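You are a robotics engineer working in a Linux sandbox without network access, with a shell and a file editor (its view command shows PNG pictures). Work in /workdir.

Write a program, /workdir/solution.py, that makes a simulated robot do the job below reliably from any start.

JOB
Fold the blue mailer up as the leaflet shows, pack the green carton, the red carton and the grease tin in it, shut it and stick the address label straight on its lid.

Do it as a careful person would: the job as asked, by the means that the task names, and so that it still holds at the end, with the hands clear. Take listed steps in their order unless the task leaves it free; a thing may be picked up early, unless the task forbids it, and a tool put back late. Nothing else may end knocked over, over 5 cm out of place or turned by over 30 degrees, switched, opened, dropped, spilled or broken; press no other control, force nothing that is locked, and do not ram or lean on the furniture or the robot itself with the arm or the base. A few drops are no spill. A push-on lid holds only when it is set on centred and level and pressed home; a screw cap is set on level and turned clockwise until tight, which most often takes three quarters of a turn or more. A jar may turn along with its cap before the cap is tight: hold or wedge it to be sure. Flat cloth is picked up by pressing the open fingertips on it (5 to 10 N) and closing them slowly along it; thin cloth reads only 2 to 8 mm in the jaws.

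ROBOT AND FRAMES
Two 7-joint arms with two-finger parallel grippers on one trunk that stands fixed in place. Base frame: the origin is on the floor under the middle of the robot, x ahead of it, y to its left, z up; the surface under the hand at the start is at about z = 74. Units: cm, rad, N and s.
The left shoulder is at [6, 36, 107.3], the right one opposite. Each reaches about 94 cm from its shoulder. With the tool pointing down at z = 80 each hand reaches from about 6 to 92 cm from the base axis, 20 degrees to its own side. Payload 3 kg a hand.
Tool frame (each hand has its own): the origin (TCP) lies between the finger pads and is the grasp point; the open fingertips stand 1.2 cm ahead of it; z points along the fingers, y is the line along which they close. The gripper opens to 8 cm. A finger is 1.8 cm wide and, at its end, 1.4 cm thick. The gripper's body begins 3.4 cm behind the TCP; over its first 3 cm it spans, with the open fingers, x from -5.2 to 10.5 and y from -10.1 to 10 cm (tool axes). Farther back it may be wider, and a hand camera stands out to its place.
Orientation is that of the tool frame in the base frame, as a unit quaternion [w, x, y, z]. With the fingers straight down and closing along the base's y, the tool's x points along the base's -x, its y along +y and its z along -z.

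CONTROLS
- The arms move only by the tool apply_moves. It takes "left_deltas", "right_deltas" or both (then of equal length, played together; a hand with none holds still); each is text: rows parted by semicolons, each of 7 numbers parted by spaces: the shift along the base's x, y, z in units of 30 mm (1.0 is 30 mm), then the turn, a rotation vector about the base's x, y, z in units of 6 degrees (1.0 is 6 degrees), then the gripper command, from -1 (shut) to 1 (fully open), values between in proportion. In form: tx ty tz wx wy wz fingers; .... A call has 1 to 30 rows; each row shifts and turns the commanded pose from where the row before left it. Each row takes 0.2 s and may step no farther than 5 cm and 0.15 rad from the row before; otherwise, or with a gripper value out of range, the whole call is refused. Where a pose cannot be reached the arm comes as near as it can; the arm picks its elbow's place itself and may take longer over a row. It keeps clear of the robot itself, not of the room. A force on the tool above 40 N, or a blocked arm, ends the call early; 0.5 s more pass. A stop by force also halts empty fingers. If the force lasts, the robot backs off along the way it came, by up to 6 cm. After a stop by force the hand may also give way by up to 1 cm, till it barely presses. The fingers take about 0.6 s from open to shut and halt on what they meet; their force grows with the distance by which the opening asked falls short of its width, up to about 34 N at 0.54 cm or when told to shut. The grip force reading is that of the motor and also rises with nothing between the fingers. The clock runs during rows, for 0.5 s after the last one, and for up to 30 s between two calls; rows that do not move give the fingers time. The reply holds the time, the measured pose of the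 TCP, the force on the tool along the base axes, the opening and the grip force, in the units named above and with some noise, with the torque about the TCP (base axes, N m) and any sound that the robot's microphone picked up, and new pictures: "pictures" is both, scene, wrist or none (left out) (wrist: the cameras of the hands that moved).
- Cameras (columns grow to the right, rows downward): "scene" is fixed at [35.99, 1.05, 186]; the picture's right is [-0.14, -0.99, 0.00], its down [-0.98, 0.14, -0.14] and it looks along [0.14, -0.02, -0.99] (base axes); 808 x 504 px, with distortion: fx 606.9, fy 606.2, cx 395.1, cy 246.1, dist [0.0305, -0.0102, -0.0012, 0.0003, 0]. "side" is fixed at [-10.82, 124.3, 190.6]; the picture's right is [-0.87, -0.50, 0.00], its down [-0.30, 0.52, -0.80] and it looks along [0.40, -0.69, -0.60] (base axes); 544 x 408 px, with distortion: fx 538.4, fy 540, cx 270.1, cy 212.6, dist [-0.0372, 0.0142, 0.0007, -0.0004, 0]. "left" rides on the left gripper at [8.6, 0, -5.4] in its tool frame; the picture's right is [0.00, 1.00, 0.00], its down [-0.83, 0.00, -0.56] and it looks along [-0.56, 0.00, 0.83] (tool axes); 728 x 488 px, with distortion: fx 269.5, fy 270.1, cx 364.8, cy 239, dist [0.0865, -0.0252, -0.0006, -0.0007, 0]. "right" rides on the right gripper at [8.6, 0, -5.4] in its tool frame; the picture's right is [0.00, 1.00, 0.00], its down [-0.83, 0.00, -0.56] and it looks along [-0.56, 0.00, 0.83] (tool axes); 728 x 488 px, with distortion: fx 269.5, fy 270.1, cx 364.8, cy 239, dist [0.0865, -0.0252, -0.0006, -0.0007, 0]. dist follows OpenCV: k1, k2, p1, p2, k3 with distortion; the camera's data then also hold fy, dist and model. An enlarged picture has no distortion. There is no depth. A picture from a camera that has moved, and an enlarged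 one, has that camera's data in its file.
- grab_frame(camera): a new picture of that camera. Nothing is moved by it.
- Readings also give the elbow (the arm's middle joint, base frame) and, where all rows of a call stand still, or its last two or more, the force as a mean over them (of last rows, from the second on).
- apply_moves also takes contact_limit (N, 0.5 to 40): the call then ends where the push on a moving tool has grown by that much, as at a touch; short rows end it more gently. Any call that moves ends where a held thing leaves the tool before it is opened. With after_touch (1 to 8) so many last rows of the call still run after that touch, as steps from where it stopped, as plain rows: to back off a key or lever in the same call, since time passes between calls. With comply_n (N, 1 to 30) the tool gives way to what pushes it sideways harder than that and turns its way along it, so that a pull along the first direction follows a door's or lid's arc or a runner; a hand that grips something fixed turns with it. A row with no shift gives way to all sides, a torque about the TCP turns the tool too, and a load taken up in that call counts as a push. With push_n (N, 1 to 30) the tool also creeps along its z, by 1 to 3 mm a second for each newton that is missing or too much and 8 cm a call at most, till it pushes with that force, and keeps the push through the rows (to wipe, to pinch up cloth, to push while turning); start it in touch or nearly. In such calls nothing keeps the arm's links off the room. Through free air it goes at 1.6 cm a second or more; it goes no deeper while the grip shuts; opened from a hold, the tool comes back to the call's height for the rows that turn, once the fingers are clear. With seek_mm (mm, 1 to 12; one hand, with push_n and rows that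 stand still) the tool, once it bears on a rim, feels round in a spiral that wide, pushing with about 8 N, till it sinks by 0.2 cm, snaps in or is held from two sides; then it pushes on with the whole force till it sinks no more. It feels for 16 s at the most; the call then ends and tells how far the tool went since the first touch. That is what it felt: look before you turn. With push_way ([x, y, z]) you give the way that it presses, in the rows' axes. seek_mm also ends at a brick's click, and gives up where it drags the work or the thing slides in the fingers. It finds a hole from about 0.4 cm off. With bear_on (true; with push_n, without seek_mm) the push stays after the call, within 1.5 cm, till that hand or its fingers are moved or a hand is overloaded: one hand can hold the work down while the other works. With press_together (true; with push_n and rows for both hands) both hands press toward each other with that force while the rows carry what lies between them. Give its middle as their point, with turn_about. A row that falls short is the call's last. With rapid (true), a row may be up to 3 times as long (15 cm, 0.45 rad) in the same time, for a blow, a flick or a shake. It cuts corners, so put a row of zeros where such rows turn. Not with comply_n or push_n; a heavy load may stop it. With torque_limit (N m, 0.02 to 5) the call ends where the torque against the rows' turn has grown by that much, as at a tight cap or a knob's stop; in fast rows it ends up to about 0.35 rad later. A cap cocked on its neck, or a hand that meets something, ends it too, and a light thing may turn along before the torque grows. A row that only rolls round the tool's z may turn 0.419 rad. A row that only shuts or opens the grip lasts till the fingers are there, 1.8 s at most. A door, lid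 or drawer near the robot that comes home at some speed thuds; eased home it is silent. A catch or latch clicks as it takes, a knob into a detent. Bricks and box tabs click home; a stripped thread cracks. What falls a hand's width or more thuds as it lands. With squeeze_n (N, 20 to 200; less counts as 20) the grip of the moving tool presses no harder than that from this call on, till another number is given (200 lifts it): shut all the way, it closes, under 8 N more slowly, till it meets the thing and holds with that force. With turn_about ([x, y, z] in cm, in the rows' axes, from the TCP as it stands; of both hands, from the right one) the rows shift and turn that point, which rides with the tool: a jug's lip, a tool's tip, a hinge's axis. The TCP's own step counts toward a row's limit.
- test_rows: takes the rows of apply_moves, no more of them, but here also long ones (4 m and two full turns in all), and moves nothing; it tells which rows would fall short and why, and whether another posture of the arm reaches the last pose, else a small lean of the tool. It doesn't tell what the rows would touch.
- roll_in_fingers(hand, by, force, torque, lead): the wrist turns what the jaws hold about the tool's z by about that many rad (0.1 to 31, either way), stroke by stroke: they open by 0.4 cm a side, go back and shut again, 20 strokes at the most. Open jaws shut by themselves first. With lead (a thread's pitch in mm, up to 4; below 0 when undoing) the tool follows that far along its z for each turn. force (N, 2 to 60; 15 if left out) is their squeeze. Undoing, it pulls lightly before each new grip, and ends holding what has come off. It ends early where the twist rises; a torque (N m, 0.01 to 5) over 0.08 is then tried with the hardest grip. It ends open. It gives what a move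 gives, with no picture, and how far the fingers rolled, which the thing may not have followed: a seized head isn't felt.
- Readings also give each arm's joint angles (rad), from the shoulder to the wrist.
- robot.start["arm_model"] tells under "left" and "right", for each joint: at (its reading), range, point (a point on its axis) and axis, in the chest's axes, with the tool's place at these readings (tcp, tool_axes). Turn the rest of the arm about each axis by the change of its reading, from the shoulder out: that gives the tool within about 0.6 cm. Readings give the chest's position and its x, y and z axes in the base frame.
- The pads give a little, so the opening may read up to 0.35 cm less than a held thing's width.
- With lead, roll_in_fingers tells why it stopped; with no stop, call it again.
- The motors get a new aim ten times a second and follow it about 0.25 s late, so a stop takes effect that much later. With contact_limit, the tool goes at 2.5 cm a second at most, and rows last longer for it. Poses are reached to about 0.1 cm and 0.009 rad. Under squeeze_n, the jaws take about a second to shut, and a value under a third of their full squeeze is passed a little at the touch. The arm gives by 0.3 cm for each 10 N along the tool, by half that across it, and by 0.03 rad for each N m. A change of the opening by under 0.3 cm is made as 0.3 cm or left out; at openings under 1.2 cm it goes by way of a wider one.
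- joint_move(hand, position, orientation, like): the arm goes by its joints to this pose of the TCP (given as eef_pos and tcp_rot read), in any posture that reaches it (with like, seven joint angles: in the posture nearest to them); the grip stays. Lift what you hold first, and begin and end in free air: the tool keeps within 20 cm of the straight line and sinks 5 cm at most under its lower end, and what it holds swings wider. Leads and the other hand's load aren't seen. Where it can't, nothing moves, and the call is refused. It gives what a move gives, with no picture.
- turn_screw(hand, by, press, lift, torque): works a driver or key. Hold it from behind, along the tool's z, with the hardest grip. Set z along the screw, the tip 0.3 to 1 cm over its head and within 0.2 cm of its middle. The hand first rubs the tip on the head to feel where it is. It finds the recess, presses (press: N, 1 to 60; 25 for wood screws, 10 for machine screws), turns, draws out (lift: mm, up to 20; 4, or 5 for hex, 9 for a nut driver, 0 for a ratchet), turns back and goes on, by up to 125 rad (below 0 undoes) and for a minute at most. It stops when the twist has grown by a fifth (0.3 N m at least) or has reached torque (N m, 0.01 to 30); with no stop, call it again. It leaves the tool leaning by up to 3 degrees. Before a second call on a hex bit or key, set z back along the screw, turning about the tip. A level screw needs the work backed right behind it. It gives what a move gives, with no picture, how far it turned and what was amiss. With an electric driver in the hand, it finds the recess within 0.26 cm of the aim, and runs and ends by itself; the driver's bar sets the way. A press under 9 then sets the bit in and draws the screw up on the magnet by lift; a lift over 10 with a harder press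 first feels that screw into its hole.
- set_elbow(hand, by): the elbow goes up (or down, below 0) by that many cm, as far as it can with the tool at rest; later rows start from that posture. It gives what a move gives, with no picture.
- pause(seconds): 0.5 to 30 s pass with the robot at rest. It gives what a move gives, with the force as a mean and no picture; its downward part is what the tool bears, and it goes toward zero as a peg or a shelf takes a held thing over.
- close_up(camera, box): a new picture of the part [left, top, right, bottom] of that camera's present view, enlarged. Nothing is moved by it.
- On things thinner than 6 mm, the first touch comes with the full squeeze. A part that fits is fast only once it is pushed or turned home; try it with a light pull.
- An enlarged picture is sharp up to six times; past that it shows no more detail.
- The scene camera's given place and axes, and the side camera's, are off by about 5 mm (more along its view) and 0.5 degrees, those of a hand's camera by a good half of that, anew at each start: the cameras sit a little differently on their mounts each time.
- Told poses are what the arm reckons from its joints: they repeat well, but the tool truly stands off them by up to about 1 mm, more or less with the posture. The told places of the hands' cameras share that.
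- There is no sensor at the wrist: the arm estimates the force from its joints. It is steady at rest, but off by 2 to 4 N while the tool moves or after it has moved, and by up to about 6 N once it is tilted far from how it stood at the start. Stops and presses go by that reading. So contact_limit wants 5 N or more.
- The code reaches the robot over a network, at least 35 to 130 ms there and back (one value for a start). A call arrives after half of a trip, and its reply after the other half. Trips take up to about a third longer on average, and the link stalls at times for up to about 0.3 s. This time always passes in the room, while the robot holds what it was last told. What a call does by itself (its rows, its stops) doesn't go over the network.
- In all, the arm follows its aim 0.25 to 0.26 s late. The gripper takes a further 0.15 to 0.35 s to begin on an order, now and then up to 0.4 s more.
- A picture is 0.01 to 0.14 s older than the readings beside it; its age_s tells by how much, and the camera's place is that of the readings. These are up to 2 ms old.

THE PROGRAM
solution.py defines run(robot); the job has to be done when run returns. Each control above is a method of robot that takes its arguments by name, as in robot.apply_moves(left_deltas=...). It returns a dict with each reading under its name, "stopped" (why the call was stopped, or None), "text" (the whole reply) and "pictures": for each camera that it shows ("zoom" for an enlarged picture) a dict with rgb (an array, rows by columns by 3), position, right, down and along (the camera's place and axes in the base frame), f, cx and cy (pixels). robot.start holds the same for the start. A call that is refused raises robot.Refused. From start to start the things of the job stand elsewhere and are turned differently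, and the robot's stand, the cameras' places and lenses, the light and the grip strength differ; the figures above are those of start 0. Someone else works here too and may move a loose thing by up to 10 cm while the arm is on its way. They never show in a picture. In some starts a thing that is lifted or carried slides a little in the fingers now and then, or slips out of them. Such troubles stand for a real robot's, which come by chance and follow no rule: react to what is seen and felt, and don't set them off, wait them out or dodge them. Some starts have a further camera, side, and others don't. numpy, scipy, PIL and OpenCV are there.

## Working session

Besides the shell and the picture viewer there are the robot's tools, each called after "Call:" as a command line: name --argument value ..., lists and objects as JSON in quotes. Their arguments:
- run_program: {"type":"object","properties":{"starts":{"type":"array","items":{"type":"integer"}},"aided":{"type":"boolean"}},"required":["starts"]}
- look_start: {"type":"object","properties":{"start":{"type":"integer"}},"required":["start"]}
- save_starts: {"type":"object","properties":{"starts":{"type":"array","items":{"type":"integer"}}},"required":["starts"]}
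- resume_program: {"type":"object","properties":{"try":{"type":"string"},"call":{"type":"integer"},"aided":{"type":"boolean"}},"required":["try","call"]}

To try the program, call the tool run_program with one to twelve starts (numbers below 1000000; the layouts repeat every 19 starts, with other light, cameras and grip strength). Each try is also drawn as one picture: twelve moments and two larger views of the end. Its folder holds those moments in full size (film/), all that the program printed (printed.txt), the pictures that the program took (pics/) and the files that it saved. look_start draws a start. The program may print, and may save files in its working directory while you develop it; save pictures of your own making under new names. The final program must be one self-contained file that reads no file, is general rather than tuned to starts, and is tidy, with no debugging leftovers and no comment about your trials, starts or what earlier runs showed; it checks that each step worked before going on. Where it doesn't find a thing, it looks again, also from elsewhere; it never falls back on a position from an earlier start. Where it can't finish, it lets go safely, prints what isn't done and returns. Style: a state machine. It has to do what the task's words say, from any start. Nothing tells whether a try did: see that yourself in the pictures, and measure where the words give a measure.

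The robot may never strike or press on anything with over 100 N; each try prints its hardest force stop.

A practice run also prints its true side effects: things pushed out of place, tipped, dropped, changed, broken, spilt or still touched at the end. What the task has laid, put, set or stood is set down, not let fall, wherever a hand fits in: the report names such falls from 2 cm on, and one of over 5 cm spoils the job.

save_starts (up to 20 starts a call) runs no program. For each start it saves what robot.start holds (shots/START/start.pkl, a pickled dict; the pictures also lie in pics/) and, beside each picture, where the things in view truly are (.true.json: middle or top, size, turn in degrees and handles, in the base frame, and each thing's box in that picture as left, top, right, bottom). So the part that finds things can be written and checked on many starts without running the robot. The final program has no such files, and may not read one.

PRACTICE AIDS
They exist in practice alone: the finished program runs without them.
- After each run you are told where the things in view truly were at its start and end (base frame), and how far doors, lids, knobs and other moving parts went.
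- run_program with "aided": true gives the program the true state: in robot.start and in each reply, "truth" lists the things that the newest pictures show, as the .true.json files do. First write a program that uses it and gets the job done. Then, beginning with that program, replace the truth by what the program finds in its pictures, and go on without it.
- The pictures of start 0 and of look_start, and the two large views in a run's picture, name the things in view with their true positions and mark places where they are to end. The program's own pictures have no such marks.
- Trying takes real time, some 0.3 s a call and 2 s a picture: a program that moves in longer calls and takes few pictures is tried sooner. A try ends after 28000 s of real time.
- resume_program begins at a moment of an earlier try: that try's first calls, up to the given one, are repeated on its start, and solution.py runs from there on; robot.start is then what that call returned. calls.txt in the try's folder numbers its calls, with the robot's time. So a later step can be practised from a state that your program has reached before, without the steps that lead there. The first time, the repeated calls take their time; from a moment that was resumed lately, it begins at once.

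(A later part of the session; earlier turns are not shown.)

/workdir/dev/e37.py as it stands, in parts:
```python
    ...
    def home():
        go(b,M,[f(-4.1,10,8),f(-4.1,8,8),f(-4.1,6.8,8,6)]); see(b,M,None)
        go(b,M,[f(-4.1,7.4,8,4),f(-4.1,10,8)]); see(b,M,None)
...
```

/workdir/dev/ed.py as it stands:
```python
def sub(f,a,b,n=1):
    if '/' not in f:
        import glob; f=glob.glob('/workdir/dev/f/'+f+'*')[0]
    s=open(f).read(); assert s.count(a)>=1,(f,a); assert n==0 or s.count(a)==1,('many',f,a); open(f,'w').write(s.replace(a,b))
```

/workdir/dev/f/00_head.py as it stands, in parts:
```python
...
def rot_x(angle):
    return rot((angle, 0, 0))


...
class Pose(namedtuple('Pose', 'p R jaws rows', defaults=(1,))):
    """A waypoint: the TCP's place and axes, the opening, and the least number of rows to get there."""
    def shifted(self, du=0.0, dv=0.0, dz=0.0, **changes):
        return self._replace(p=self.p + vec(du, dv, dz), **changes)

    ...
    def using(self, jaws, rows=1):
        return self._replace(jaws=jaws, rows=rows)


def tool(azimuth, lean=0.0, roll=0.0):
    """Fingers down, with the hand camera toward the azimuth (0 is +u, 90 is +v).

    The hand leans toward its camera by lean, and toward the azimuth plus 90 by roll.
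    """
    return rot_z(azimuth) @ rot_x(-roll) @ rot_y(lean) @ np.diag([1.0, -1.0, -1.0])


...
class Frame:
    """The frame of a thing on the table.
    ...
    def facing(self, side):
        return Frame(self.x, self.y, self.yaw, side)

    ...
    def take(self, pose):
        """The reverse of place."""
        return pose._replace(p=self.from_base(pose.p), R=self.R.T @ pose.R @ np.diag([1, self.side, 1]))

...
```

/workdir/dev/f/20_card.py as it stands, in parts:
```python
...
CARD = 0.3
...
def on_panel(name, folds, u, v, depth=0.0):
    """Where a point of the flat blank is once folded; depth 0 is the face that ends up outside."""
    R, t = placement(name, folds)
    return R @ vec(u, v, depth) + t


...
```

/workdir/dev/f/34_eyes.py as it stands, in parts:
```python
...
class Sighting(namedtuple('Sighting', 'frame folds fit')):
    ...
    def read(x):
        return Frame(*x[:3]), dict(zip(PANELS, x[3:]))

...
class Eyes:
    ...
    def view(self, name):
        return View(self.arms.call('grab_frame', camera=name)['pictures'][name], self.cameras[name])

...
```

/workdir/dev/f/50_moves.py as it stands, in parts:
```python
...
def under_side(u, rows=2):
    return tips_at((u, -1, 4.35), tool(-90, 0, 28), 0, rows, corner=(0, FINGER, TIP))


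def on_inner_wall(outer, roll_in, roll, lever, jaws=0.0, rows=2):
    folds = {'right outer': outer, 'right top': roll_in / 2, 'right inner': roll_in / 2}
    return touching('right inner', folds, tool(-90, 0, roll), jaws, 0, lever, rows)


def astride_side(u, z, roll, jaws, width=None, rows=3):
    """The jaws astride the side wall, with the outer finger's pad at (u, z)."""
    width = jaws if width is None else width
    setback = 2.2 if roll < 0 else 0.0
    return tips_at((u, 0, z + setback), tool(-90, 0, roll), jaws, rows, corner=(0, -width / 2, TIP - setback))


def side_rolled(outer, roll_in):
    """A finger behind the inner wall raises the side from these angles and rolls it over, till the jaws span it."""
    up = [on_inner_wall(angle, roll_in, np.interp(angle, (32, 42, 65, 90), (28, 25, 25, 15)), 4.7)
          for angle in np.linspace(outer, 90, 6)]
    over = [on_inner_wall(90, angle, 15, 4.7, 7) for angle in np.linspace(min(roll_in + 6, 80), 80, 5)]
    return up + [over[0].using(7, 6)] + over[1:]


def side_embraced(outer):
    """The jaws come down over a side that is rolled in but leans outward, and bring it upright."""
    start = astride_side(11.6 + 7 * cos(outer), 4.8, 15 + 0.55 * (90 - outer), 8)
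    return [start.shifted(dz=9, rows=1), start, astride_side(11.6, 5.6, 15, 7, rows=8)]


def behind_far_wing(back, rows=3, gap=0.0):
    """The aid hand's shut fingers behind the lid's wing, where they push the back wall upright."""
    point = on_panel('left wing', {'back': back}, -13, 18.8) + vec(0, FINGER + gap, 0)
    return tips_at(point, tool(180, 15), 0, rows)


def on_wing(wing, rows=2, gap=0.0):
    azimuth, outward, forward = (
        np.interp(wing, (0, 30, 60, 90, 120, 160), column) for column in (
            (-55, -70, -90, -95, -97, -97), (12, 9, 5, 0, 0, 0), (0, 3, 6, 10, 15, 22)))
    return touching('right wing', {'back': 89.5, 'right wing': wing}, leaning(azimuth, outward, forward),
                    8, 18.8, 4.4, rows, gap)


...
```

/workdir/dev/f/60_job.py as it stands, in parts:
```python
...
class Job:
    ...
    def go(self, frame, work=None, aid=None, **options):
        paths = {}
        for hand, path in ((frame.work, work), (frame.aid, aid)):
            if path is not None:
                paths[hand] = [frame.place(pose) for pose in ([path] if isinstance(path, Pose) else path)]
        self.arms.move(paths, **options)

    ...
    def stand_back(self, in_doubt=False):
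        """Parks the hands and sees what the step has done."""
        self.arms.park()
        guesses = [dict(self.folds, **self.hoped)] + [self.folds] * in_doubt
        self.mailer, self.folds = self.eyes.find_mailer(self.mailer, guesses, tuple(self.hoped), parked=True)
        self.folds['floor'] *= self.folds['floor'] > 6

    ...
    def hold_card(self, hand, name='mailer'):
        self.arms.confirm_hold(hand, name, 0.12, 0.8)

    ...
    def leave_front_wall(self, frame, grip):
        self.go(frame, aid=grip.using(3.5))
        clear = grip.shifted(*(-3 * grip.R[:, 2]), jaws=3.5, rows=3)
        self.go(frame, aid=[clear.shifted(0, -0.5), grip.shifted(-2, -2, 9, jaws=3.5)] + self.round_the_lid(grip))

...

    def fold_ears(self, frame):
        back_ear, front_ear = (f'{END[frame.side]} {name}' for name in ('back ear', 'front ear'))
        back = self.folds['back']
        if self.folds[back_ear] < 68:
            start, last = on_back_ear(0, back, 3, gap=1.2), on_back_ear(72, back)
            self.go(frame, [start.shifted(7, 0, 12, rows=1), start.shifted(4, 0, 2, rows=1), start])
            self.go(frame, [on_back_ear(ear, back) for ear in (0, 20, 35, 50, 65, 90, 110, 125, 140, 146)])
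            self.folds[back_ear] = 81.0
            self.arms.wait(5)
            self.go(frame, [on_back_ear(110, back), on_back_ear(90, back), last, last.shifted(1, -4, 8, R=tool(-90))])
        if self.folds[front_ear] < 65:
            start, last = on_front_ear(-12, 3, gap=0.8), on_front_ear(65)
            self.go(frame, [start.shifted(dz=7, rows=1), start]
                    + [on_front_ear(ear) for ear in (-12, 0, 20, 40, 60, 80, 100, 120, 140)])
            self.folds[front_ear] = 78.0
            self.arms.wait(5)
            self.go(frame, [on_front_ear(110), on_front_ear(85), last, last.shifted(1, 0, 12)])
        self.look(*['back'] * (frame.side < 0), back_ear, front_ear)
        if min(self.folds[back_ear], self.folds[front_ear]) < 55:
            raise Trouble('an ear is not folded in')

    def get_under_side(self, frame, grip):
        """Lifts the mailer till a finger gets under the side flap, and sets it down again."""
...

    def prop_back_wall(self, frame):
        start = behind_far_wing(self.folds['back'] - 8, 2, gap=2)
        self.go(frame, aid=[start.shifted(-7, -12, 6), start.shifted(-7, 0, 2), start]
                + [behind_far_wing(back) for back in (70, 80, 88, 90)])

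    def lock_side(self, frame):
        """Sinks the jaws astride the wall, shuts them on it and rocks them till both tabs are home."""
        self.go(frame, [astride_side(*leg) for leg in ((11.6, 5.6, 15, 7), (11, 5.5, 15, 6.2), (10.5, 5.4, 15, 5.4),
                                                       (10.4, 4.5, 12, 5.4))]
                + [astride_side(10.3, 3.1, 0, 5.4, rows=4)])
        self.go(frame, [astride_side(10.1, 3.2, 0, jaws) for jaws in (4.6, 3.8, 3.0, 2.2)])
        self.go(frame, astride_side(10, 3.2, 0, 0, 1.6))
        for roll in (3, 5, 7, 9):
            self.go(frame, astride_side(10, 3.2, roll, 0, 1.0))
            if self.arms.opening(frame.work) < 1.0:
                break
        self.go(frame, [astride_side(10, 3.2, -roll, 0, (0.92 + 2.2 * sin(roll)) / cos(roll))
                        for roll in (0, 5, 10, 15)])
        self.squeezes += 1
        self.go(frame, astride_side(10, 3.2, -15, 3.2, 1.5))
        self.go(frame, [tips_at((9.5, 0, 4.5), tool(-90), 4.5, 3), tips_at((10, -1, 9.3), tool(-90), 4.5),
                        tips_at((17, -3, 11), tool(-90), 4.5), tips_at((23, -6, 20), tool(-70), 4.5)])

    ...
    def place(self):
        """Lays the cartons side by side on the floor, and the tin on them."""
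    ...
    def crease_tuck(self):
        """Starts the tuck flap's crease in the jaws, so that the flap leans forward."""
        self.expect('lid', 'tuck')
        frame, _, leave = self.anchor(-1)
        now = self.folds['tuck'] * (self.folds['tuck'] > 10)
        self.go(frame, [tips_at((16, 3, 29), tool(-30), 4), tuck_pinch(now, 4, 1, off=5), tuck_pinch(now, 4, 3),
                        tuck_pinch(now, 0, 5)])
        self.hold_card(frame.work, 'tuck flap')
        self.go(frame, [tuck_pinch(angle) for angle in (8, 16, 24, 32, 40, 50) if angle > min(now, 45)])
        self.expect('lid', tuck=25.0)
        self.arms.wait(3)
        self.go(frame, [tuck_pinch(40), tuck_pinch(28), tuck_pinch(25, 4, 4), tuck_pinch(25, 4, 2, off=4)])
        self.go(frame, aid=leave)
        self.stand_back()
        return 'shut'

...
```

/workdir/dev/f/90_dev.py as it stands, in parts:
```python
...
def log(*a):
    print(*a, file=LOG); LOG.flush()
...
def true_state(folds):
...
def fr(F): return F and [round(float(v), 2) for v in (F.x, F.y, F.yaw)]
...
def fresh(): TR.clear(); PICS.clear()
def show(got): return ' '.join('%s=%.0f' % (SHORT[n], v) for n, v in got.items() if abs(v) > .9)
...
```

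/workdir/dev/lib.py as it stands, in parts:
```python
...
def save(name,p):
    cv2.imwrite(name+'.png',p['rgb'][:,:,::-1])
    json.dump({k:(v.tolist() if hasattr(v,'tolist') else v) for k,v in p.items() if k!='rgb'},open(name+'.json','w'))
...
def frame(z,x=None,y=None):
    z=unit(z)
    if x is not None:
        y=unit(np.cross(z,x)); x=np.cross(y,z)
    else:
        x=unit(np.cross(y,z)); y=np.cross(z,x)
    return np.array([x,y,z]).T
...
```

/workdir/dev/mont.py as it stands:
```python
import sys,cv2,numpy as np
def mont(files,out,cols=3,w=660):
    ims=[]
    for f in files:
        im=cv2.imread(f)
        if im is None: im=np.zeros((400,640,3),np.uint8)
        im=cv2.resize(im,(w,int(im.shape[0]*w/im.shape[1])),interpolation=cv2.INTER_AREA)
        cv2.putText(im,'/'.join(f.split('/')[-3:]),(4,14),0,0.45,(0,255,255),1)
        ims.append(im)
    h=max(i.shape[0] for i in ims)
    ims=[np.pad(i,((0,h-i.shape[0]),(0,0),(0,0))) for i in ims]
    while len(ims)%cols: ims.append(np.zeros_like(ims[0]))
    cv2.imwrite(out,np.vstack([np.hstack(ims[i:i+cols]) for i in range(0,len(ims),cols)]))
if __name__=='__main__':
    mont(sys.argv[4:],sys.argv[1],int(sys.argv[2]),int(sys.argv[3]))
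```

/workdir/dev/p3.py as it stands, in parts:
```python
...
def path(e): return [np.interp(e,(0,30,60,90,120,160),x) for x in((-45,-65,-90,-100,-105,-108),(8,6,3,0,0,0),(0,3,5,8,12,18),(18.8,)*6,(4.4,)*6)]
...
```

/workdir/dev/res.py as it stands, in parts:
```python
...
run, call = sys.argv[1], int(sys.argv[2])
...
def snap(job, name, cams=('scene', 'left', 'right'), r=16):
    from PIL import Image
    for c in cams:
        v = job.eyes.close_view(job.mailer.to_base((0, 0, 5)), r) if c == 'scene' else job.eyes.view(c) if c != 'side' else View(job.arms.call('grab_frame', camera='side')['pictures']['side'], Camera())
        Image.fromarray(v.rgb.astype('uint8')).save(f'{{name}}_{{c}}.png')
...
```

View /workdir/v/m1.png

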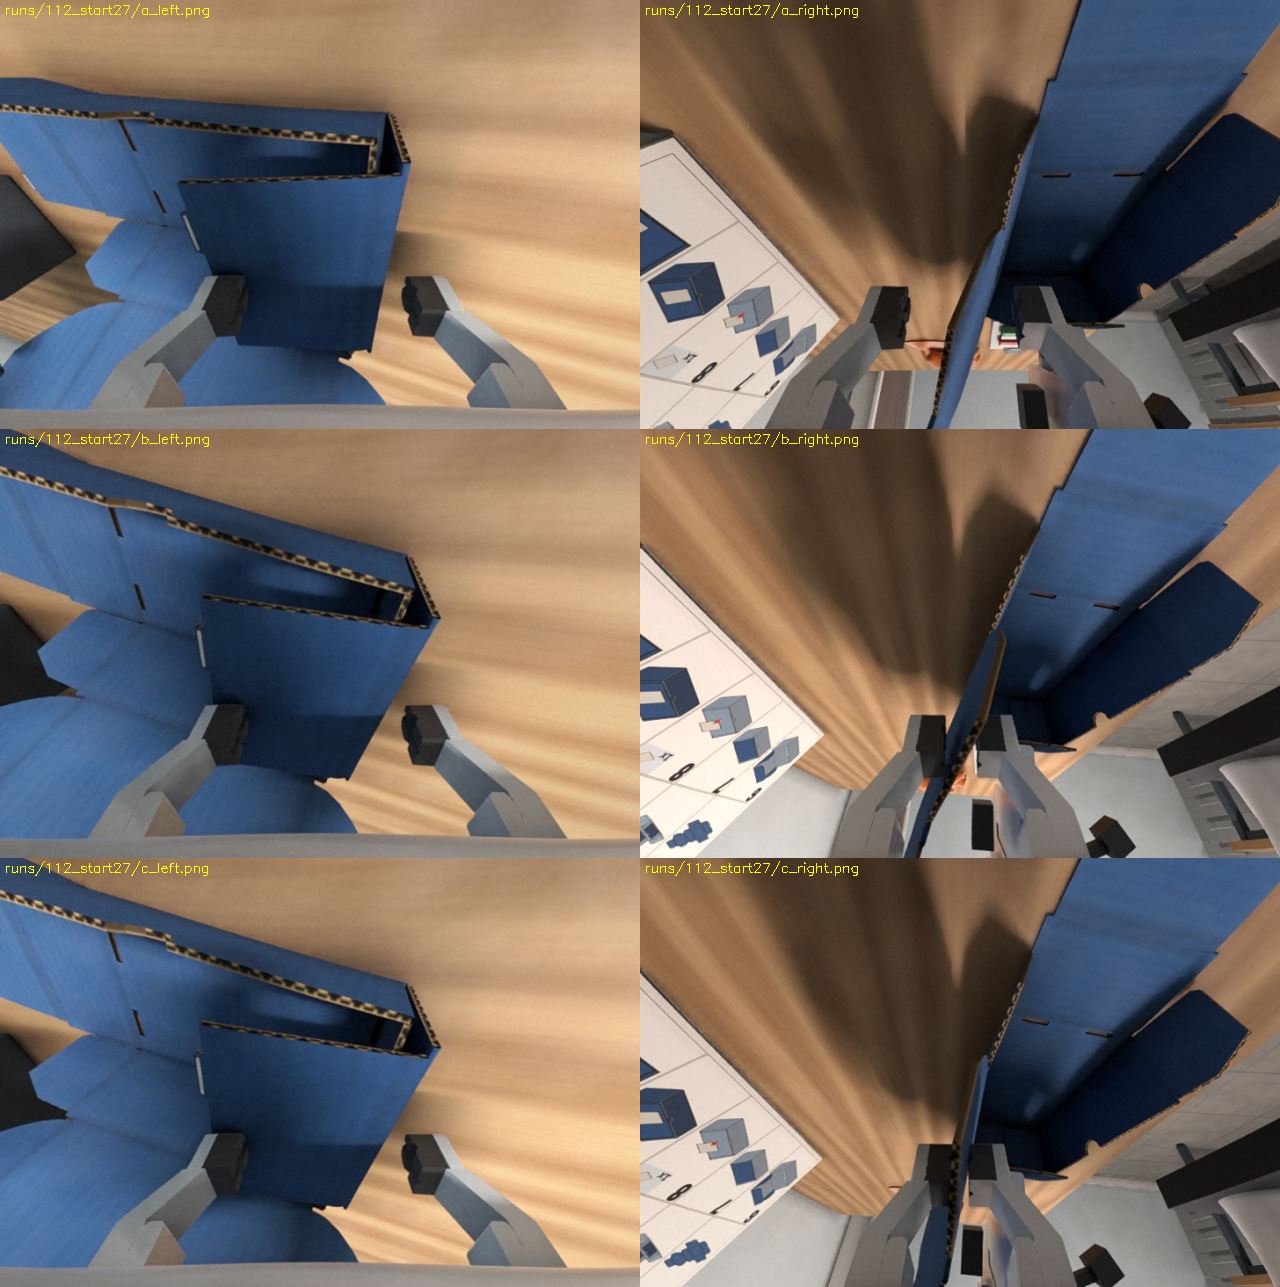

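```bash
cd /workdir; cat > dev/c4.py <<'EOF'
def custom(job):
    from PIL import Image
    job.mailer = Frame(60.02, 3.03, -90.51); frame = job.mailer.facing(-1)
    job.folds.update({'back': 66, 'left back ear': 81, 'left front ear': 76})
    job.arms.aim['left'] = job.arms.aim['left'].using(7); job.arms.aim['right'] = job.arms.aim['right'].using(4)
    def S(n):
        fresh(); job.eyes.view('scene'); job.eyes.view('right'); job.eyes.view('left')
        r = job.arms.call('close_up', camera='left', box=[340, 320, 520, 440]); Image.fromarray(r['pictures']['zoom']['rgb']).save(f'p{n}.png')
        F, got = true_state(job.folds); log('S', n, fr(F), show(got))
    start = behind_far_wing(58, 2, gap=2)
    job.go(frame, aid=[start.shifted(-7, -12, 6), start.shifted(-7, 0, 2), start]); S(58)
    for b in (66, 69, 72, 75, 78, 82, 86, 90):
        job.go(frame, aid=behind_far_wing(b)); S(b)
    job.to_do = []
EOF
python3 dev/res.py runs/110_start27 102 dev/c4.py
```

```text
side_wall 74 [50.34, 2.95, -90.25]
```

Call:
resume_program --try "runs/110_start27" --call 102 --aided true

```text
start 27: the program ran to its end; ended at 269 s after 47 calls; force stops 0; side effects: order box left inner is still touched; order box right dust is still touched; picture: runs/113_start27/film.png
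truly, at the start (base frame, cm): blue mailer middle [56.4, 8.1, 74.1], turned -94.0 degrees; green carton middle [58.7, 38.4, 75.6], turned -177.0 degrees; blue mailer inside top [56.8, 8.0, 74.3], turned -94.0 degrees; red carton middle [58.3, 46.2, 75.6], turned -177.0 degrees; grease tin middle [57.9, 53.8, 75.6], turned -177.0 degrees; address label middle [64.0, -29.9, 81.5], turned -85.0 degrees; blue mailer right front ear middle [46.6, -3.2, 74.1], turned to -0.0 degrees (shut 90.0, open 0.0); blue mailer right outer wall middle [55.5, -5.2, 74.1], turned to -0.0 degrees (shut 90.0, open 0.0); blue mailer right wall top middle [55.2, -9.0, 74.1], turned to 0.0 degrees (shut 90.0, open 0.0); blue mailer right inner wall middle [54.9, -12.7, 74.1], turned to 0.0 degrees (shut 90.0, open 0.0); blue mailer front wall middle [47.4, 8.7, 74.1], turned to 0.0 degrees (shut 90.0, open 0.0); order board middle [58.3, 46.4, 74.4], turned -177.0 degrees; blue mailer right back ear middle [64.5, -4.6, 74.1], turned to 0.0 degrees (shut 90.0, open 0.0); blue mailer left inner wall middle [58.0, 28.8, 74.1], turned to 0.0 degrees (shut 90.0, open 0.0); blue mailer left front ear middle [48.4, 20.7, 74.1], turned to -0.0 degrees (shut 90.0, open 0.0); blue mailer left wall top middle [57.7, 25.1, 74.1], turned to 0.0 degrees (shut 90.0, open 0.0)
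truly, at the end (base frame, cm): blue mailer middle [58.6, 3.8, 74.1], turned -101.0 degrees; green carton middle [58.7, 38.4, 75.6], turned -177.0 degrees; blue mailer inside top [59.0, 3.7, 74.3], turned -101.0 degrees; red carton middle [58.3, 46.2, 75.6], turned -177.0 degrees; grease tin middle [57.9, 53.8, 75.6], turned -177.0 degrees; blue mailer left inner wall middle [59.8, 10.0, 82.0], turned to 11.6 degrees (shut 90.0, open 0.0); blue mailer left wall top middle [60.5, 13.5, 81.2], turned to 70.1 degrees (shut 90.0, open 0.0); blue mailer right lid wing middle [64.8, -8.9, 86.2], turned to 1.6 degrees (shut 90.0, open 0.0); blue mailer left outer wall middle [60.5, 13.7, 77.6], turned to 86.4 degrees (shut 90.0, open 0.0); blue mailer left front ear middle [57.0, 13.8, 77.7], turned to 88.9 degrees (shut 90.0, open 0.0); blue mailer left back ear middle [64.4, 12.4, 78.0], turned to 89.5 degrees (shut 90.0, open 0.0); blue mailer left lid wing middle [69.1, 13.2, 86.2], turned to 0.0 degrees (shut 90.0, open 0.0); blue mailer front wall middle [52.7, 4.9, 77.6], turned to 83.9 degrees (shut 90.0, open 0.0); blue mailer back wall middle [65.0, 2.5, 77.5], turned to 75.6 degrees (shut 90.0, open 0.0); blue mailer lid middle [67.0, 2.1, 86.2], turned to 1.8 degrees (shut 90.0, open 0.0); blue mailer right back ear middle [62.7, -9.2, 77.3], turned to -1.1 degrees (shut 90.0, open 0.0)
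truly, parts that move: blue mailer right front ear turns from 90 (shut) to 0 (open) degrees: -0 at the start, -8.3 to -0 on the way, -8.3 at the end; blue mailer right outer wall turns from 90 (shut) to 0 (open) degrees: -0 at the start, -0 to 0.6 on the way, 0.6 at the end; blue mailer right wall top turns from 90 (shut) to 0 (open) degrees: 0 at the start, 0 to 0 on the way, 0 at the end; blue mailer right inner wall turns from 90 (shut) to 0 (open) degrees: 0 at the start, 0 to 0 on the way, 0 at the end; blue mailer front wall turns from 90 (shut) to 0 (open) degrees: 0 at the start, 0 to 83.9 on the way, 83.9 at the end; blue mailer right back ear turns from 90 (shut) to 0 (open) degrees: 0 at the start, -1.2 to 0 on the way, -1.1 at the end; blue mailer left inner wall turns from 90 (shut) to 0 (open) degrees: 0 at the start, 0 to 14.5 on the way, 11.6 at the end; blue mailer left front ear turns from 90 (shut) to 0 (open) degrees: -0 at the start, -0 to 88.9 on the way, 88.9 at the end
```

```bash
cd /workdir; R=runs/113_start27; cut -c1-200 $R/log.txt | grep '^S'; python3 dev/mont.py v/m1.png 3 400 $R/p{58,69,72,75,82,90}.png
```

```text
S 58 [60.12, 3.09, -89.96] F=84 B=66 RB=-1 Lo=84 Lt=72 Li=11 LF=88 LB=87
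S 66 [59.92, 3.19, -91.1] F=84 B=68 lid=3 RB=-1 Rw=3 Lo=84 Lt=71 Li=11 LF=88 LB=87
S 69 [59.76, 3.27, -92.4] F=84 B=69 lid=3 RB=-1 Rw=3 Lo=85 Lt=71 Li=12 LF=89 LB=88
S 72 [59.54, 3.31, -93.93] F=84 B=69 lid=3 RB=-1 Rw=3 Lo=85 Lt=70 Li=12 LF=89 LB=88
S 75 [59.3, 3.42, -95.66] F=84 B=69 lid=3 RB=-1 Rw=3 Lo=86 Lt=70 Li=12 LF=89 LB=89
S 78 [59.1, 3.52, -97.08] F=84 B=69 lid=3 RB=-1 Rw=3 Lo=86 Lt=70 Li=12 LF=89 LB=90
S 82 [58.81, 3.66, -99.37] F=84 B=69 lid=4 RB=-1 Rw=3 Lo=86 Lt=70 Li=12 LF=89 LB=90
S 86 [58.58, 3.81, -101.01] F=84 B=72 lid=2 RB=-1 Rw=2 Lo=86 Lt=70 Li=12 LF=89 LB=91
S 90 [58.57, 3.8, -101.03] F=84 B=76 lid=2 RB=-1 Rw=2 Lo=86 Lt=70 Li=12 LF=89 LB=90
```

View /workdir/v/m1.png

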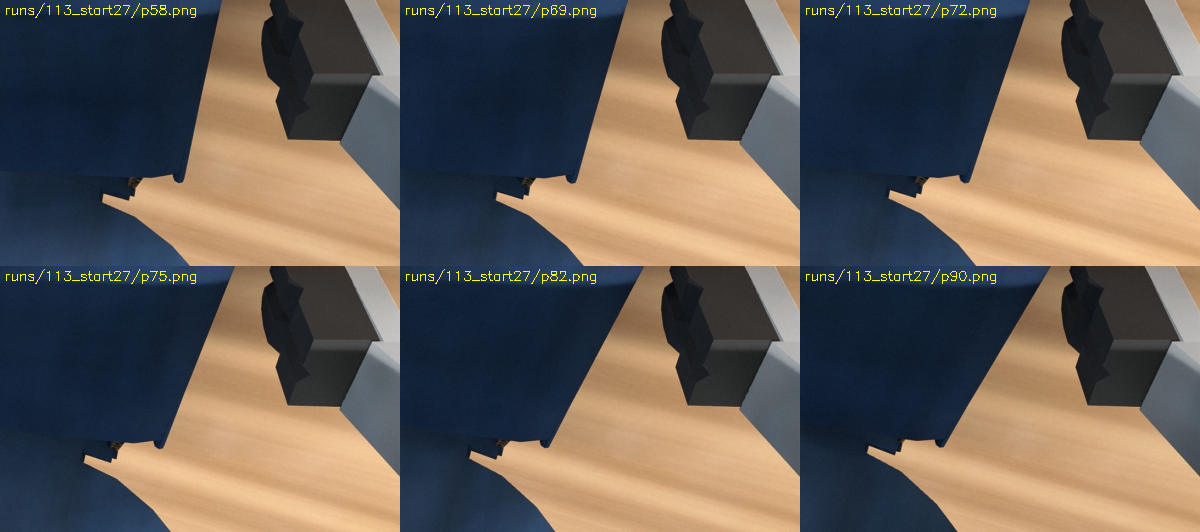

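```bash
cd /workdir; cat > dev/c4.py <<'EOF'
def custom(job):
    job.mailer = Frame(60.02, 3.03, -90.51); frame = job.mailer.facing(-1)
    job.folds.update({'back': 66, 'left back ear': 81, 'left front ear': 76})
    grip = frame.take(job.arms.aim['right'])
    def S(n):
        fresh(); job.eyes.view('scene'); job.eyes.view('right'); job.eyes.view('left'); F, got = true_state(job.folds); log('S', n, fr(F), show(got))
    up = [on_inner_wall(angle, 14, np.interp(angle, (32, 42, 65, 90), (28, 25, 25, 15)), 4.7) for angle in np.linspace(32, 90, 6)]
    over = [on_inner_wall(90, angle, 15, 4.7, 7) for angle in np.linspace(20, 58, 4)]
    job.go(frame, under_side(22.0, 1)); job.go(frame, up + [over[0].using(7, 6)] + over[1:]); S('b')
    job.leave_front_wall(frame, grip); S('c')
    start = behind_far_wing(58, 2, gap=2)
    job.go(frame, aid=[start.shifted(-7, -12, 6), start.shifted(-7, 0, 2), start]); S(58)
    for b in (70, 80, 88, 90):
        job.go(frame, aid=behind_far_wing(b)); S(b)
    job.go(frame, [on_inner_wall(90, angle, 15, 4.7, 7) for angle in (69, 80)]); S('f')
    job.lock_side(frame); S('g')
    job.to_do = []
EOF
python3 dev/res.py runs/110_start27 99 dev/c4.py
```

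```text
side_wall 74 [50.34, 2.95, -90.25]
```

Call:
resume_program --try "runs/110_start27" --call 99 --aided true

```text
start 27: the program ran to its end; ended at 283 s after 46 calls; force stops 0; side effects: none; picture: runs/114_start27/film.png
truly, at the start (base frame, cm): blue mailer middle [56.4, 8.1, 74.1], turned -94.0 degrees; green carton middle [58.7, 38.4, 75.6], turned -177.0 degrees; blue mailer inside top [56.8, 8.0, 74.3], turned -94.0 degrees; red carton middle [58.3, 46.2, 75.6], turned -177.0 degrees; grease tin middle [57.9, 53.8, 75.6], turned -177.0 degrees; address label middle [64.0, -29.9, 81.5], turned -85.0 degrees; blue mailer right front ear middle [46.6, -3.2, 74.1], turned to -0.0 degrees (shut 90.0, open 0.0); blue mailer right outer wall middle [55.5, -5.2, 74.1], turned to -0.0 degrees (shut 90.0, open 0.0); blue mailer right wall top middle [55.2, -9.0, 74.1], turned to 0.0 degrees (shut 90.0, open 0.0); blue mailer right inner wall middle [54.9, -12.7, 74.1], turned to 0.0 degrees (shut 90.0, open 0.0); blue mailer front wall middle [47.4, 8.7, 74.1], turned to 0.0 degrees (shut 90.0, open 0.0); order board middle [58.3, 46.4, 74.4], turned -177.0 degrees; blue mailer right back ear middle [64.5, -4.6, 74.1], turned to 0.0 degrees (shut 90.0, open 0.0); blue mailer left inner wall middle [58.0, 28.8, 74.1], turned to 0.0 degrees (shut 90.0, open 0.0); blue mailer left front ear middle [48.4, 20.7, 74.1], turned to -0.0 degrees (shut 90.0, open 0.0); blue mailer left wall top middle [57.7, 25.1, 74.1], turned to 0.0 degrees (shut 90.0, open 0.0)
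truly, at the end (base frame, cm): blue mailer middle [60.2, 3.0, 74.1], turned -91.0 degrees; green carton middle [58.7, 38.4, 75.6], turned -177.0 degrees; blue mailer inside top [60.6, 3.0, 74.3], turned -91.0 degrees; red carton middle [58.3, 46.2, 75.6], turned -177.0 degrees; grease tin middle [57.9, 53.8, 75.6], turned -177.0 degrees; address label middle [64.0, -29.9, 81.5], turned -85.0 degrees; blue mailer right lid wing middle [65.3, -8.3, 86.5], turned to 1.5 degrees (shut 90.0, open 0.0); blue mailer right back ear middle [65.7, -9.1, 77.5], turned to -1.1 degrees (shut 90.0, open 0.0); blue mailer lid middle [65.5, 2.9, 86.5], turned to 1.5 degrees (shut 90.0, open 0.0); blue mailer tuck flap middle [65.1, 2.9, 95.1], turned to 1.2 degrees (shut 90.0, open 0.0); blue mailer right outer wall middle [60.1, -10.3, 74.2], turned to 0.5 degrees (shut 90.0, open 0.0); blue mailer right wall top middle [60.0, -14.1, 74.2], turned to 0.1 degrees (shut 90.0, open 0.0); blue mailer back wall middle [65.8, 2.9, 77.6], turned to 90.9 degrees (shut 90.0, open 0.0); blue mailer right front ear middle [53.9, -8.9, 77.4], turned to -8.3 degrees (shut 90.0, open 0.0); blue mailer right inner wall middle [60.0, -17.8, 74.3], turned to 0.0 degrees (shut 90.0, open 0.0); blue mailer left lid wing middle [65.6, 14.2, 86.5], turned to 0.0 degrees (shut 90.0, open 0.0)
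truly, parts that move: blue mailer right front ear turns from 90 (shut) to 0 (open) degrees: -0 at the start, -8.3 to -0 on the way, -8.3 at the end; blue mailer right outer wall turns from 90 (shut) to 0 (open) degrees: -0 at the start, -0 to 0.6 on the way, 0.5 at the end; blue mailer right wall top turns from 90 (shut) to 0 (open) degrees: 0 at the start, 0 to 0.1 on the way, 0.1 at the end; blue mailer right inner wall turns from 90 (shut) to 0 (open) degrees: 0 at the start, 0 to 0 on the way, 0 at the end; blue mailer front wall turns from 90 (shut) to 0 (open) degrees: 0 at the start, 0 to 87.8 on the way, 87.8 at the end; blue mailer right back ear turns from 90 (shut) to 0 (open) degrees: 0 at the start, -1.2 to 0 on the way, -1.1 at the end; blue mailer left inner wall turns from 90 (shut) to 0 (open) degrees: 0 at the start, 0 to 110.3 on the way, 98.2 at the end; blue mailer left front ear turns from 90 (shut) to 0 (open) degrees: -0 at the start, -0 to 90 on the way, 89.5 at the end
```

```bash
cd /workdir; R=runs/114_start27; cut -c1-200 $R/log.txt | grep '^S\|lock'
```

```text
S b [60.1, 3.1, -90.0] F=84 B=66 RF=-8 Lo=82 Lt=53 Li=14 LF=88 LB=86
S c [60.08, 3.09, -90.08] F=84 B=66 RF=-8 Lo=82 Lt=55 Li=12 LF=88 LB=86
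S 58 [60.06, 3.1, -90.07] F=84 B=66 RB=-1 Lo=82 Lt=56 Li=12 LF=88 LB=86
S 70 [60.07, 3.07, -90.25] F=84 B=76 tuck=1 RB=-1 Rw=1 Lo=82 Lt=56 Li=11 LF=88
S 80 [60.02, 3.06, -90.57] F=84 B=83 tuck=1 RB=-1 Rw=2 Lo=82 Lt=56 Li=11 LF=88
S 88 [60.03, 3.06, -90.79] F=84 B=89 tuck=1 RB=-1 Rw=2 Lo=82 Lt=56 Li=11 LF=88
S 90 [60.02, 3.06, -90.9] F=84 B=90 tuck=1 RB=-1 Rw=2 Lo=82 Lt=56 Li=11 LF=88
S f [60.0, 3.06, -91.26] F=84 B=90 tuck=1 RB=-1 Rw=2 Lo=83 Lt=72 Li=12 LF=88
#36 t=269 lock_side:1528 | l e0.04 F0,3,1 o5.38 el28,24 
#37 t=272 lock_side:1531 | l e0.04 F0,3,-1 o2.16 el28,25 
#38 t=274 lock_side:1532 | l e0.20 F0,2,3 o0.90 el27,25 
#39 t=275 lock_side:1534 | l e0.21 F-1,1,3 o0.90 el28,26 
#40 t=278 lock_side:1537 | l e0.30 F-2,3,5 o1.23 el27,22  heard: click, click
#41 t=280 lock_side:1540 | l e0.07 F-1,2,0 o3.19 el27,21 
#42 t=283 lock_side:1541 | l e0.07 F1,3,1 o4.51 el14,34 
S g [60.18, 2.87, -90.48] B=91 lid=2 tuck=1 RF=-8 RB=-1 Rw=2 Lt=81
```

```bash
cd /workdir; python3 - <<'EOF'
import sys; sys.path.insert(0,'dev')
from ed import sub
sub('50',"""    \"\"\"A finger behind the inner wall raises the side from these angles and rolls it over, till the jaws span it.\"\"\"""",
"""    \"\"\"A finger behind the inner wall raises the side and rolls it over as far as leaves the back ear free.\"\"\"""")
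sub('50',"np.linspace(min(roll_in + 6, 80), 80, 5)","np.linspace(min(roll_in + 6, 58), 58, 4)")
sub('60',"""        grip = frame.take(goal.place(grip))
        if outer < 30:""","""        grip = frame.take(goal.place(grip))
        roll_on = [on_inner_wall(90, angle, 15, 4.7, 7) for angle in (69, 80)]
        if outer < 30:""")
sub('60',"""            self.go(frame, side_embraced(outer))
        if first:
            self.leave_front_wall(frame, grip)
            self.prop_back_wall(frame)
""","""            self.go(frame, side_embraced(outer))
            roll_on = []
        if first:
            self.leave_front_wall(frame, grip)
            self.prop_back_wall(frame)
        self.go(frame, roll_on)
""")
EOF
cat > dev/c4.py <<'EOF'
def custom(job):
    job.mailer = Frame(60.04, 3.09, -90.5); frame = job.mailer.facing(-1)
    def S(n):
        fresh(); snap(job, n, ('scene', 'left', 'right'), 14); F, got = true_state(job.folds); log('S', n, fr(F), show(got))
    w = side_embraced(49); grip = frame.take(job.arms.aim['right'])
    job.go(frame, w[:2]); S('a')
    mid = Pose((w[1].p + w[2].p) / 2, tool(-90, 0, 26), 7.5, 4)
    job.go(frame, mid); S('b')
    job.go(frame, w[2]); S('c')
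    job.folds['back'] = 74
    job.leave_front_wall(frame, grip); job.prop_back_wall(frame); S('d')
    job.to_do = []
EOF
python3 dev/res.py runs/110_start27 130 dev/c4.py
```

```text
side_wall 118 [58.23, 3.44, -94.69]
```

Call:
resume_program --try "runs/110_start27" --call 130 --aided true

```text
start 27: the program ran to its end; ended at 320 s after 20 calls; force stops 0; side effects: order box left inner is still touched; picture: runs/115_start27/film.png
truly, at the start (base frame, cm): blue mailer middle [56.4, 8.1, 74.1], turned -94.0 degrees; green carton middle [58.7, 38.4, 75.6], turned -177.0 degrees; blue mailer inside top [56.8, 8.0, 74.3], turned -94.0 degrees; red carton middle [58.3, 46.2, 75.6], turned -177.0 degrees; grease tin middle [57.9, 53.8, 75.6], turned -177.0 degrees; address label middle [64.0, -29.9, 81.5], turned -85.0 degrees; blue mailer right front ear middle [46.6, -3.2, 74.1], turned to -0.0 degrees (shut 90.0, open 0.0); blue mailer right outer wall middle [55.5, -5.2, 74.1], turned to -0.0 degrees (shut 90.0, open 0.0); blue mailer right wall top middle [55.2, -9.0, 74.1], turned to 0.0 degrees (shut 90.0, open 0.0); blue mailer right inner wall middle [54.9, -12.7, 74.1], turned to 0.0 degrees (shut 90.0, open 0.0); blue mailer front wall middle [47.4, 8.7, 74.1], turned to 0.0 degrees (shut 90.0, open 0.0); order board middle [58.3, 46.4, 74.4], turned -177.0 degrees; blue mailer right back ear middle [64.5, -4.6, 74.1], turned to 0.0 degrees (shut 90.0, open 0.0); blue mailer left inner wall middle [58.0, 28.8, 74.1], turned to 0.0 degrees (shut 90.0, open 0.0); blue mailer left front ear middle [48.4, 20.7, 74.1], turned to -0.0 degrees (shut 90.0, open 0.0); blue mailer left wall top middle [57.7, 25.1, 74.1],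 turned to 0.0 degrees (shut 90.0, open 0.0)
truly, at the end (base frame, cm): blue mailer middle [58.3, 1.6, 74.1], turned -100.0 degrees; green carton middle [58.7, 38.4, 75.6], turned -177.0 degrees; blue mailer inside top [58.7, 1.6, 74.3], turned -100.0 degrees; red carton middle [58.3, 46.2, 75.6], turned -177.0 degrees; grease tin middle [57.9, 53.8, 75.6], turned -177.0 degrees; blue mailer left inner wall middle [59.9, 10.9, 81.2], turned to 77.9 degrees (shut 90.0, open 0.0); blue mailer left wall top middle [60.5, 14.3, 80.7], turned to 34.5 degrees (shut 90.0, open 0.0); blue mailer right lid wing middle [63.8, -10.8, 86.4], turned to -0.3 degrees (shut 90.0, open 0.0); blue mailer left outer wall middle [60.3, 12.8, 77.3], turned to 63.5 degrees (shut 90.0, open 0.0); blue mailer left front ear middle [56.5, 11.9, 77.8], turned to 84.0 degrees (shut 90.0, open 0.0); blue mailer left lid wing middle [67.7, 11.4, 86.4], turned to 0.0 degrees (shut 90.0, open 0.0); blue mailer lid middle [65.7, 0.3, 86.4], turned to 5.3 degrees (shut 90.0, open 0.0); blue mailer tuck flap middle [66.5, 0.1, 94.9], turned to 1.1 degrees (shut 90.0, open 0.0); blue mailer right back ear middle [62.4, -11.3, 77.4], turned to -1.1 degrees (shut 90.0, open 0.0); blue mailer front wall middle [52.3, 2.7, 77.5], turned to 82.5 degrees (shut 90.0, open 0.0); blue mailer back wall middle [64.5, 0.5, 77.5], turned to 78.7 degrees (shut 90.0, open 0.0)
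truly, parts that move: blue mailer right front ear turns from 90 (shut) to 0 (open) degrees: -0 at the start, -8.3 to -0 on the way, -8.3 at the end; blue mailer right outer wall turns from 90 (shut) to 0 (open) degrees: -0 at the start, -0 to 0.6 on the way, -0 at the end; blue mailer right wall top turns from 90 (shut) to 0 (open) degrees: 0 at the start, 0 to 0.1 on the way, 0.1 at the end; blue mailer right inner wall turns from 90 (shut) to 0 (open) degrees: 0 at the start, 0 to 0 on the way, 0 at the end; blue mailer front wall turns from 90 (shut) to 0 (open) degrees: 0 at the start, 0 to 83.9 on the way, 82.5 at the end; blue mailer right back ear turns from 90 (shut) to 0 (open) degrees: 0 at the start, -1.2 to 0 on the way, -1.1 at the end; blue mailer left inner wall turns from 90 (shut) to 0 (open) degrees: 0 at the start, 0 to 124.7 on the way, 77.9 at the end; blue mailer left front ear turns from 90 (shut) to 0 (open) degrees: -0 at the start, -0 to 101.5 on the way, 84 at the end
```

```bash
cd /workdir; R=runs/115_start27; cut -c1-200 $R/log.txt | grep -v CAL;  python3 dev/mont.py v/m1.png 2 640 $R/{a,b,c,d}_left.png
```

```text
#2 t=304  | l e0.08 F2,4,1 o7.95 el27,29 
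S a [60.14, 3.12, -90.19] F=83 RF=-8 Lo=47 Lt=40 Li=72 LF=80 LB=82
#6 t=306  | l e0.22 F-2,6,4 o7.48 el26,26 
S b [60.11, 3.04, -90.5] F=83 B=73 RF=-8 Lo=50 Lt=40 Li=72 LF=81 LB=82
#10 t=309  | l e0.95 F-6,10,19 o7.00 el24,23 
S c [60.13, 2.93, -90.86] F=83 B=73 RF=-8 Lo=72 Lt=39 Li=70 LF=86 LB=83
#14 t=312 leave_front_wall:1314 | r e0.07 F-1,-1,-3 o3.47 el24,-22 
#15 t=314 leave_front_wall:1316 | r e0.11 F0,0,-3 o3.98 el11,-32 
#16 t=320 prop_back_wall:1526 | r e0.07 F0,0,-2 o0.00 el27,-25 
S d [58.22, 1.61, -100.25] F=82 lid=5 tuck=1 RB=-1 Lo=64 Lt=34 Li=78 LF=84 LB=85
```

View /workdir/v/m1.png

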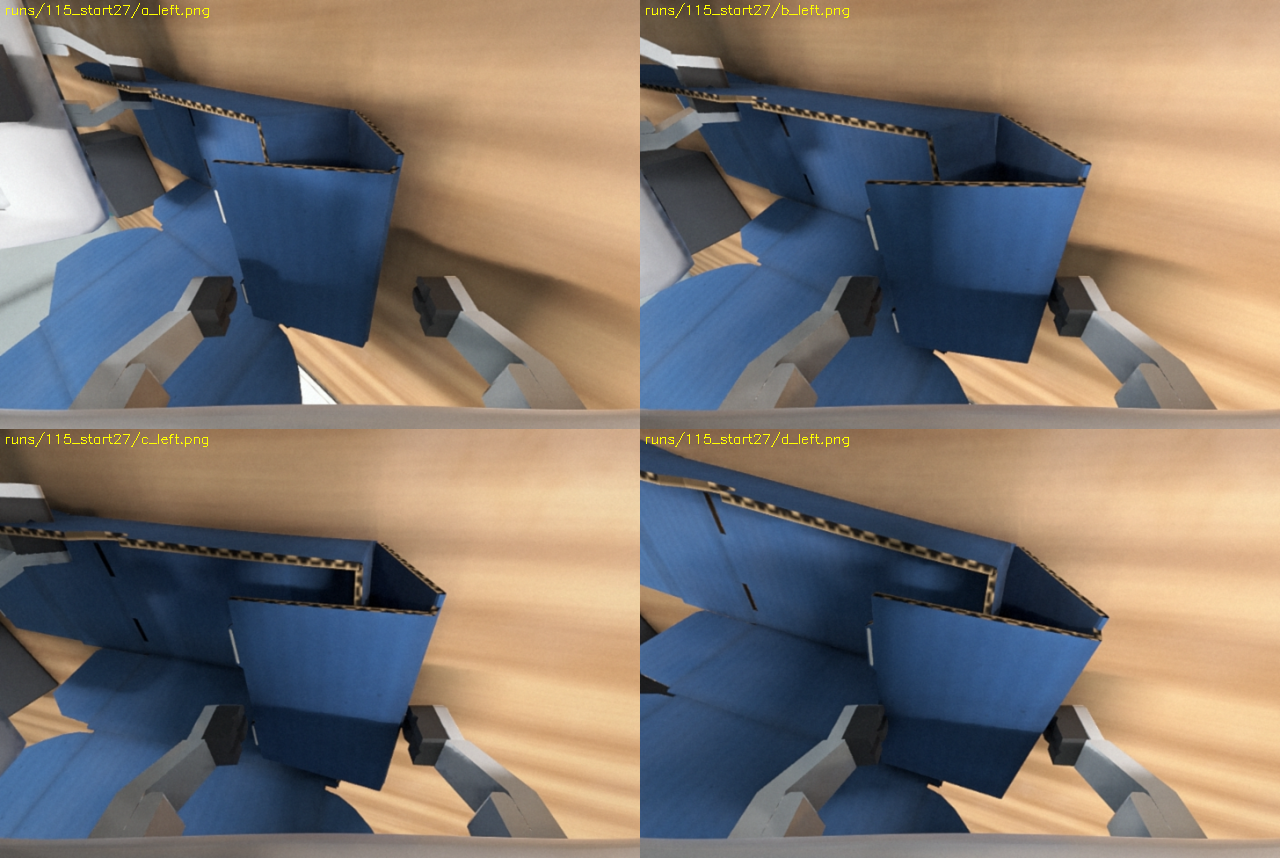

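```bash
cd /workdir; cp -r dev/f dev/f_ctx14a; python3 - <<'EOF'
import sys, re; sys.path.insert(0,'dev')
from ed import sub
s=open('dev/f/50_moves.py').read()
a=s.index('def side_embraced'); b=s.index('def on_wing')
s=s[:a]+'''def side_embraced(outer):
    """The jaws come down over a side that is rolled in but leans outward, and bring it upright along its arc."""
    def at_ridge(angle, gap=0.0):
        u, _, z = on_panel('right outer', {'right outer': angle}, 16.85, 0)
        return astride_side(u + gap, z - 0.9, np.interp(angle, (45, 85), (32, 15)), 5.6 + gap)

    start = at_ridge(outer, 1.5)
    return [start.shifted(dz=9, rows=1), start] + [at_ridge(angle) for angle in np.linspace(outer, 85, 5)]


def astride_far_wing(back, jaws, rows=3):
    """The aid hand's jaws astride the lid's wing, by which they bring the back wall upright."""
    lid = np.interp(back, (70, 90), (0, 3))
    point = on_panel('left wing', {'back': back, 'lid': lid}, -13, 20, CARD / 2)
    return Pose(point, rot_x(lid) @ tool(180, 15), jaws, rows)


'''+s[b:]
open('dev/f/50_moves.py','w').write(s)
s=open('dev/f/60_job.py').read()
a=s.index("        roll_on = [on_inner_wall(90"); b=s.index("    def fold_ears")
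s=s[:a]+'''        onward = [on_inner_wall(90, angle, 15, 4.7, 7) for angle in (69, 80)] + [astride_side(11.6, 5.6, 15, 7)]
        if outer < 30:
            self.fold_ears(frame)
            self.get_under_side(frame, grip)
            self.go(frame, side_rolled(32, 14))
        elif roll_in < 80 and outer < 76:                       # it has sprung back half way
            start = on_inner_wall(outer - 25, roll_in, 25, 4.8)
            self.go(frame, [start.shifted(2, 0, 10), start] + side_rolled(outer - 10, roll_in))
        else:
            onward = side_embraced(outer)
        if first:
            self.leave_front_wall(frame, grip)
            self.raise_back_wall(frame)
        self.go(frame, onward)
        self.lock_side(frame)
        if first:
            loose = astride_far_wing(90, 3, 4)
            self.go(frame, aid=[loose, loose.shifted(-6, 0, 6, rows=1)])
        else:
            self.leave_front_wall(frame, grip)
        self.stand_back()
        return 'side_wall'

'''+s[b:]
a=s.index("    def prop_back_wall"); b=s.index("        self.go(frame, [astride_side(10.1, 3.2")
s=s[:a]+'''    def raise_back_wall(self, frame):
        back = self.folds['back']
        start = astride_far_wing(back, 7)
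        self.go(frame, aid=[start.shifted(-7, -10, 6, rows=1), start.shifted(-6, 0, 2, rows=1), start]
                + [astride_far_wing(angle, 1.6) for angle in np.linspace(back, 90, 4)] + [astride_far_wing(90, 0, 5)])
        self.hold_card(frame.aid, 'flap')

    def lock_side(self, frame):
        """Sinks the jaws astride the wall, shuts them on it and rocks them till both tabs are home."""
        self.go(frame, [astride_side(11, 5.5, 15, 6.2), astride_side(10.5, 5.4, 15, 5.4),
                        astride_side(10.4, 4.5, 12, 5.4), astride_side(10.3, 3.1, 0, 5.4, rows=4)])
'''+s[b:]
s=s.replace("'tuck flap'","'flap'")
open('dev/f/60_job.py','w').write(s)
EOF
grep -n "'flap'" dev/f/60_job.py; python3 dev/res.py runs/110_start27 118 STOP=centre; grep -n "STOP" dev/f/9[01]*.py
```

```text
321:        self.hold_card(frame.aid, 'flap')
454:        self.hold_card(frame.work, 'flap')
615:            if hold.name not in (*keep, 'flap'):
side_wall 118 [58.23, 3.44, -94.69]
dev/f/91_truth.py:40:STOP = None
dev/f/91_truth.py:47:        if name == STOP: raise Halt
```

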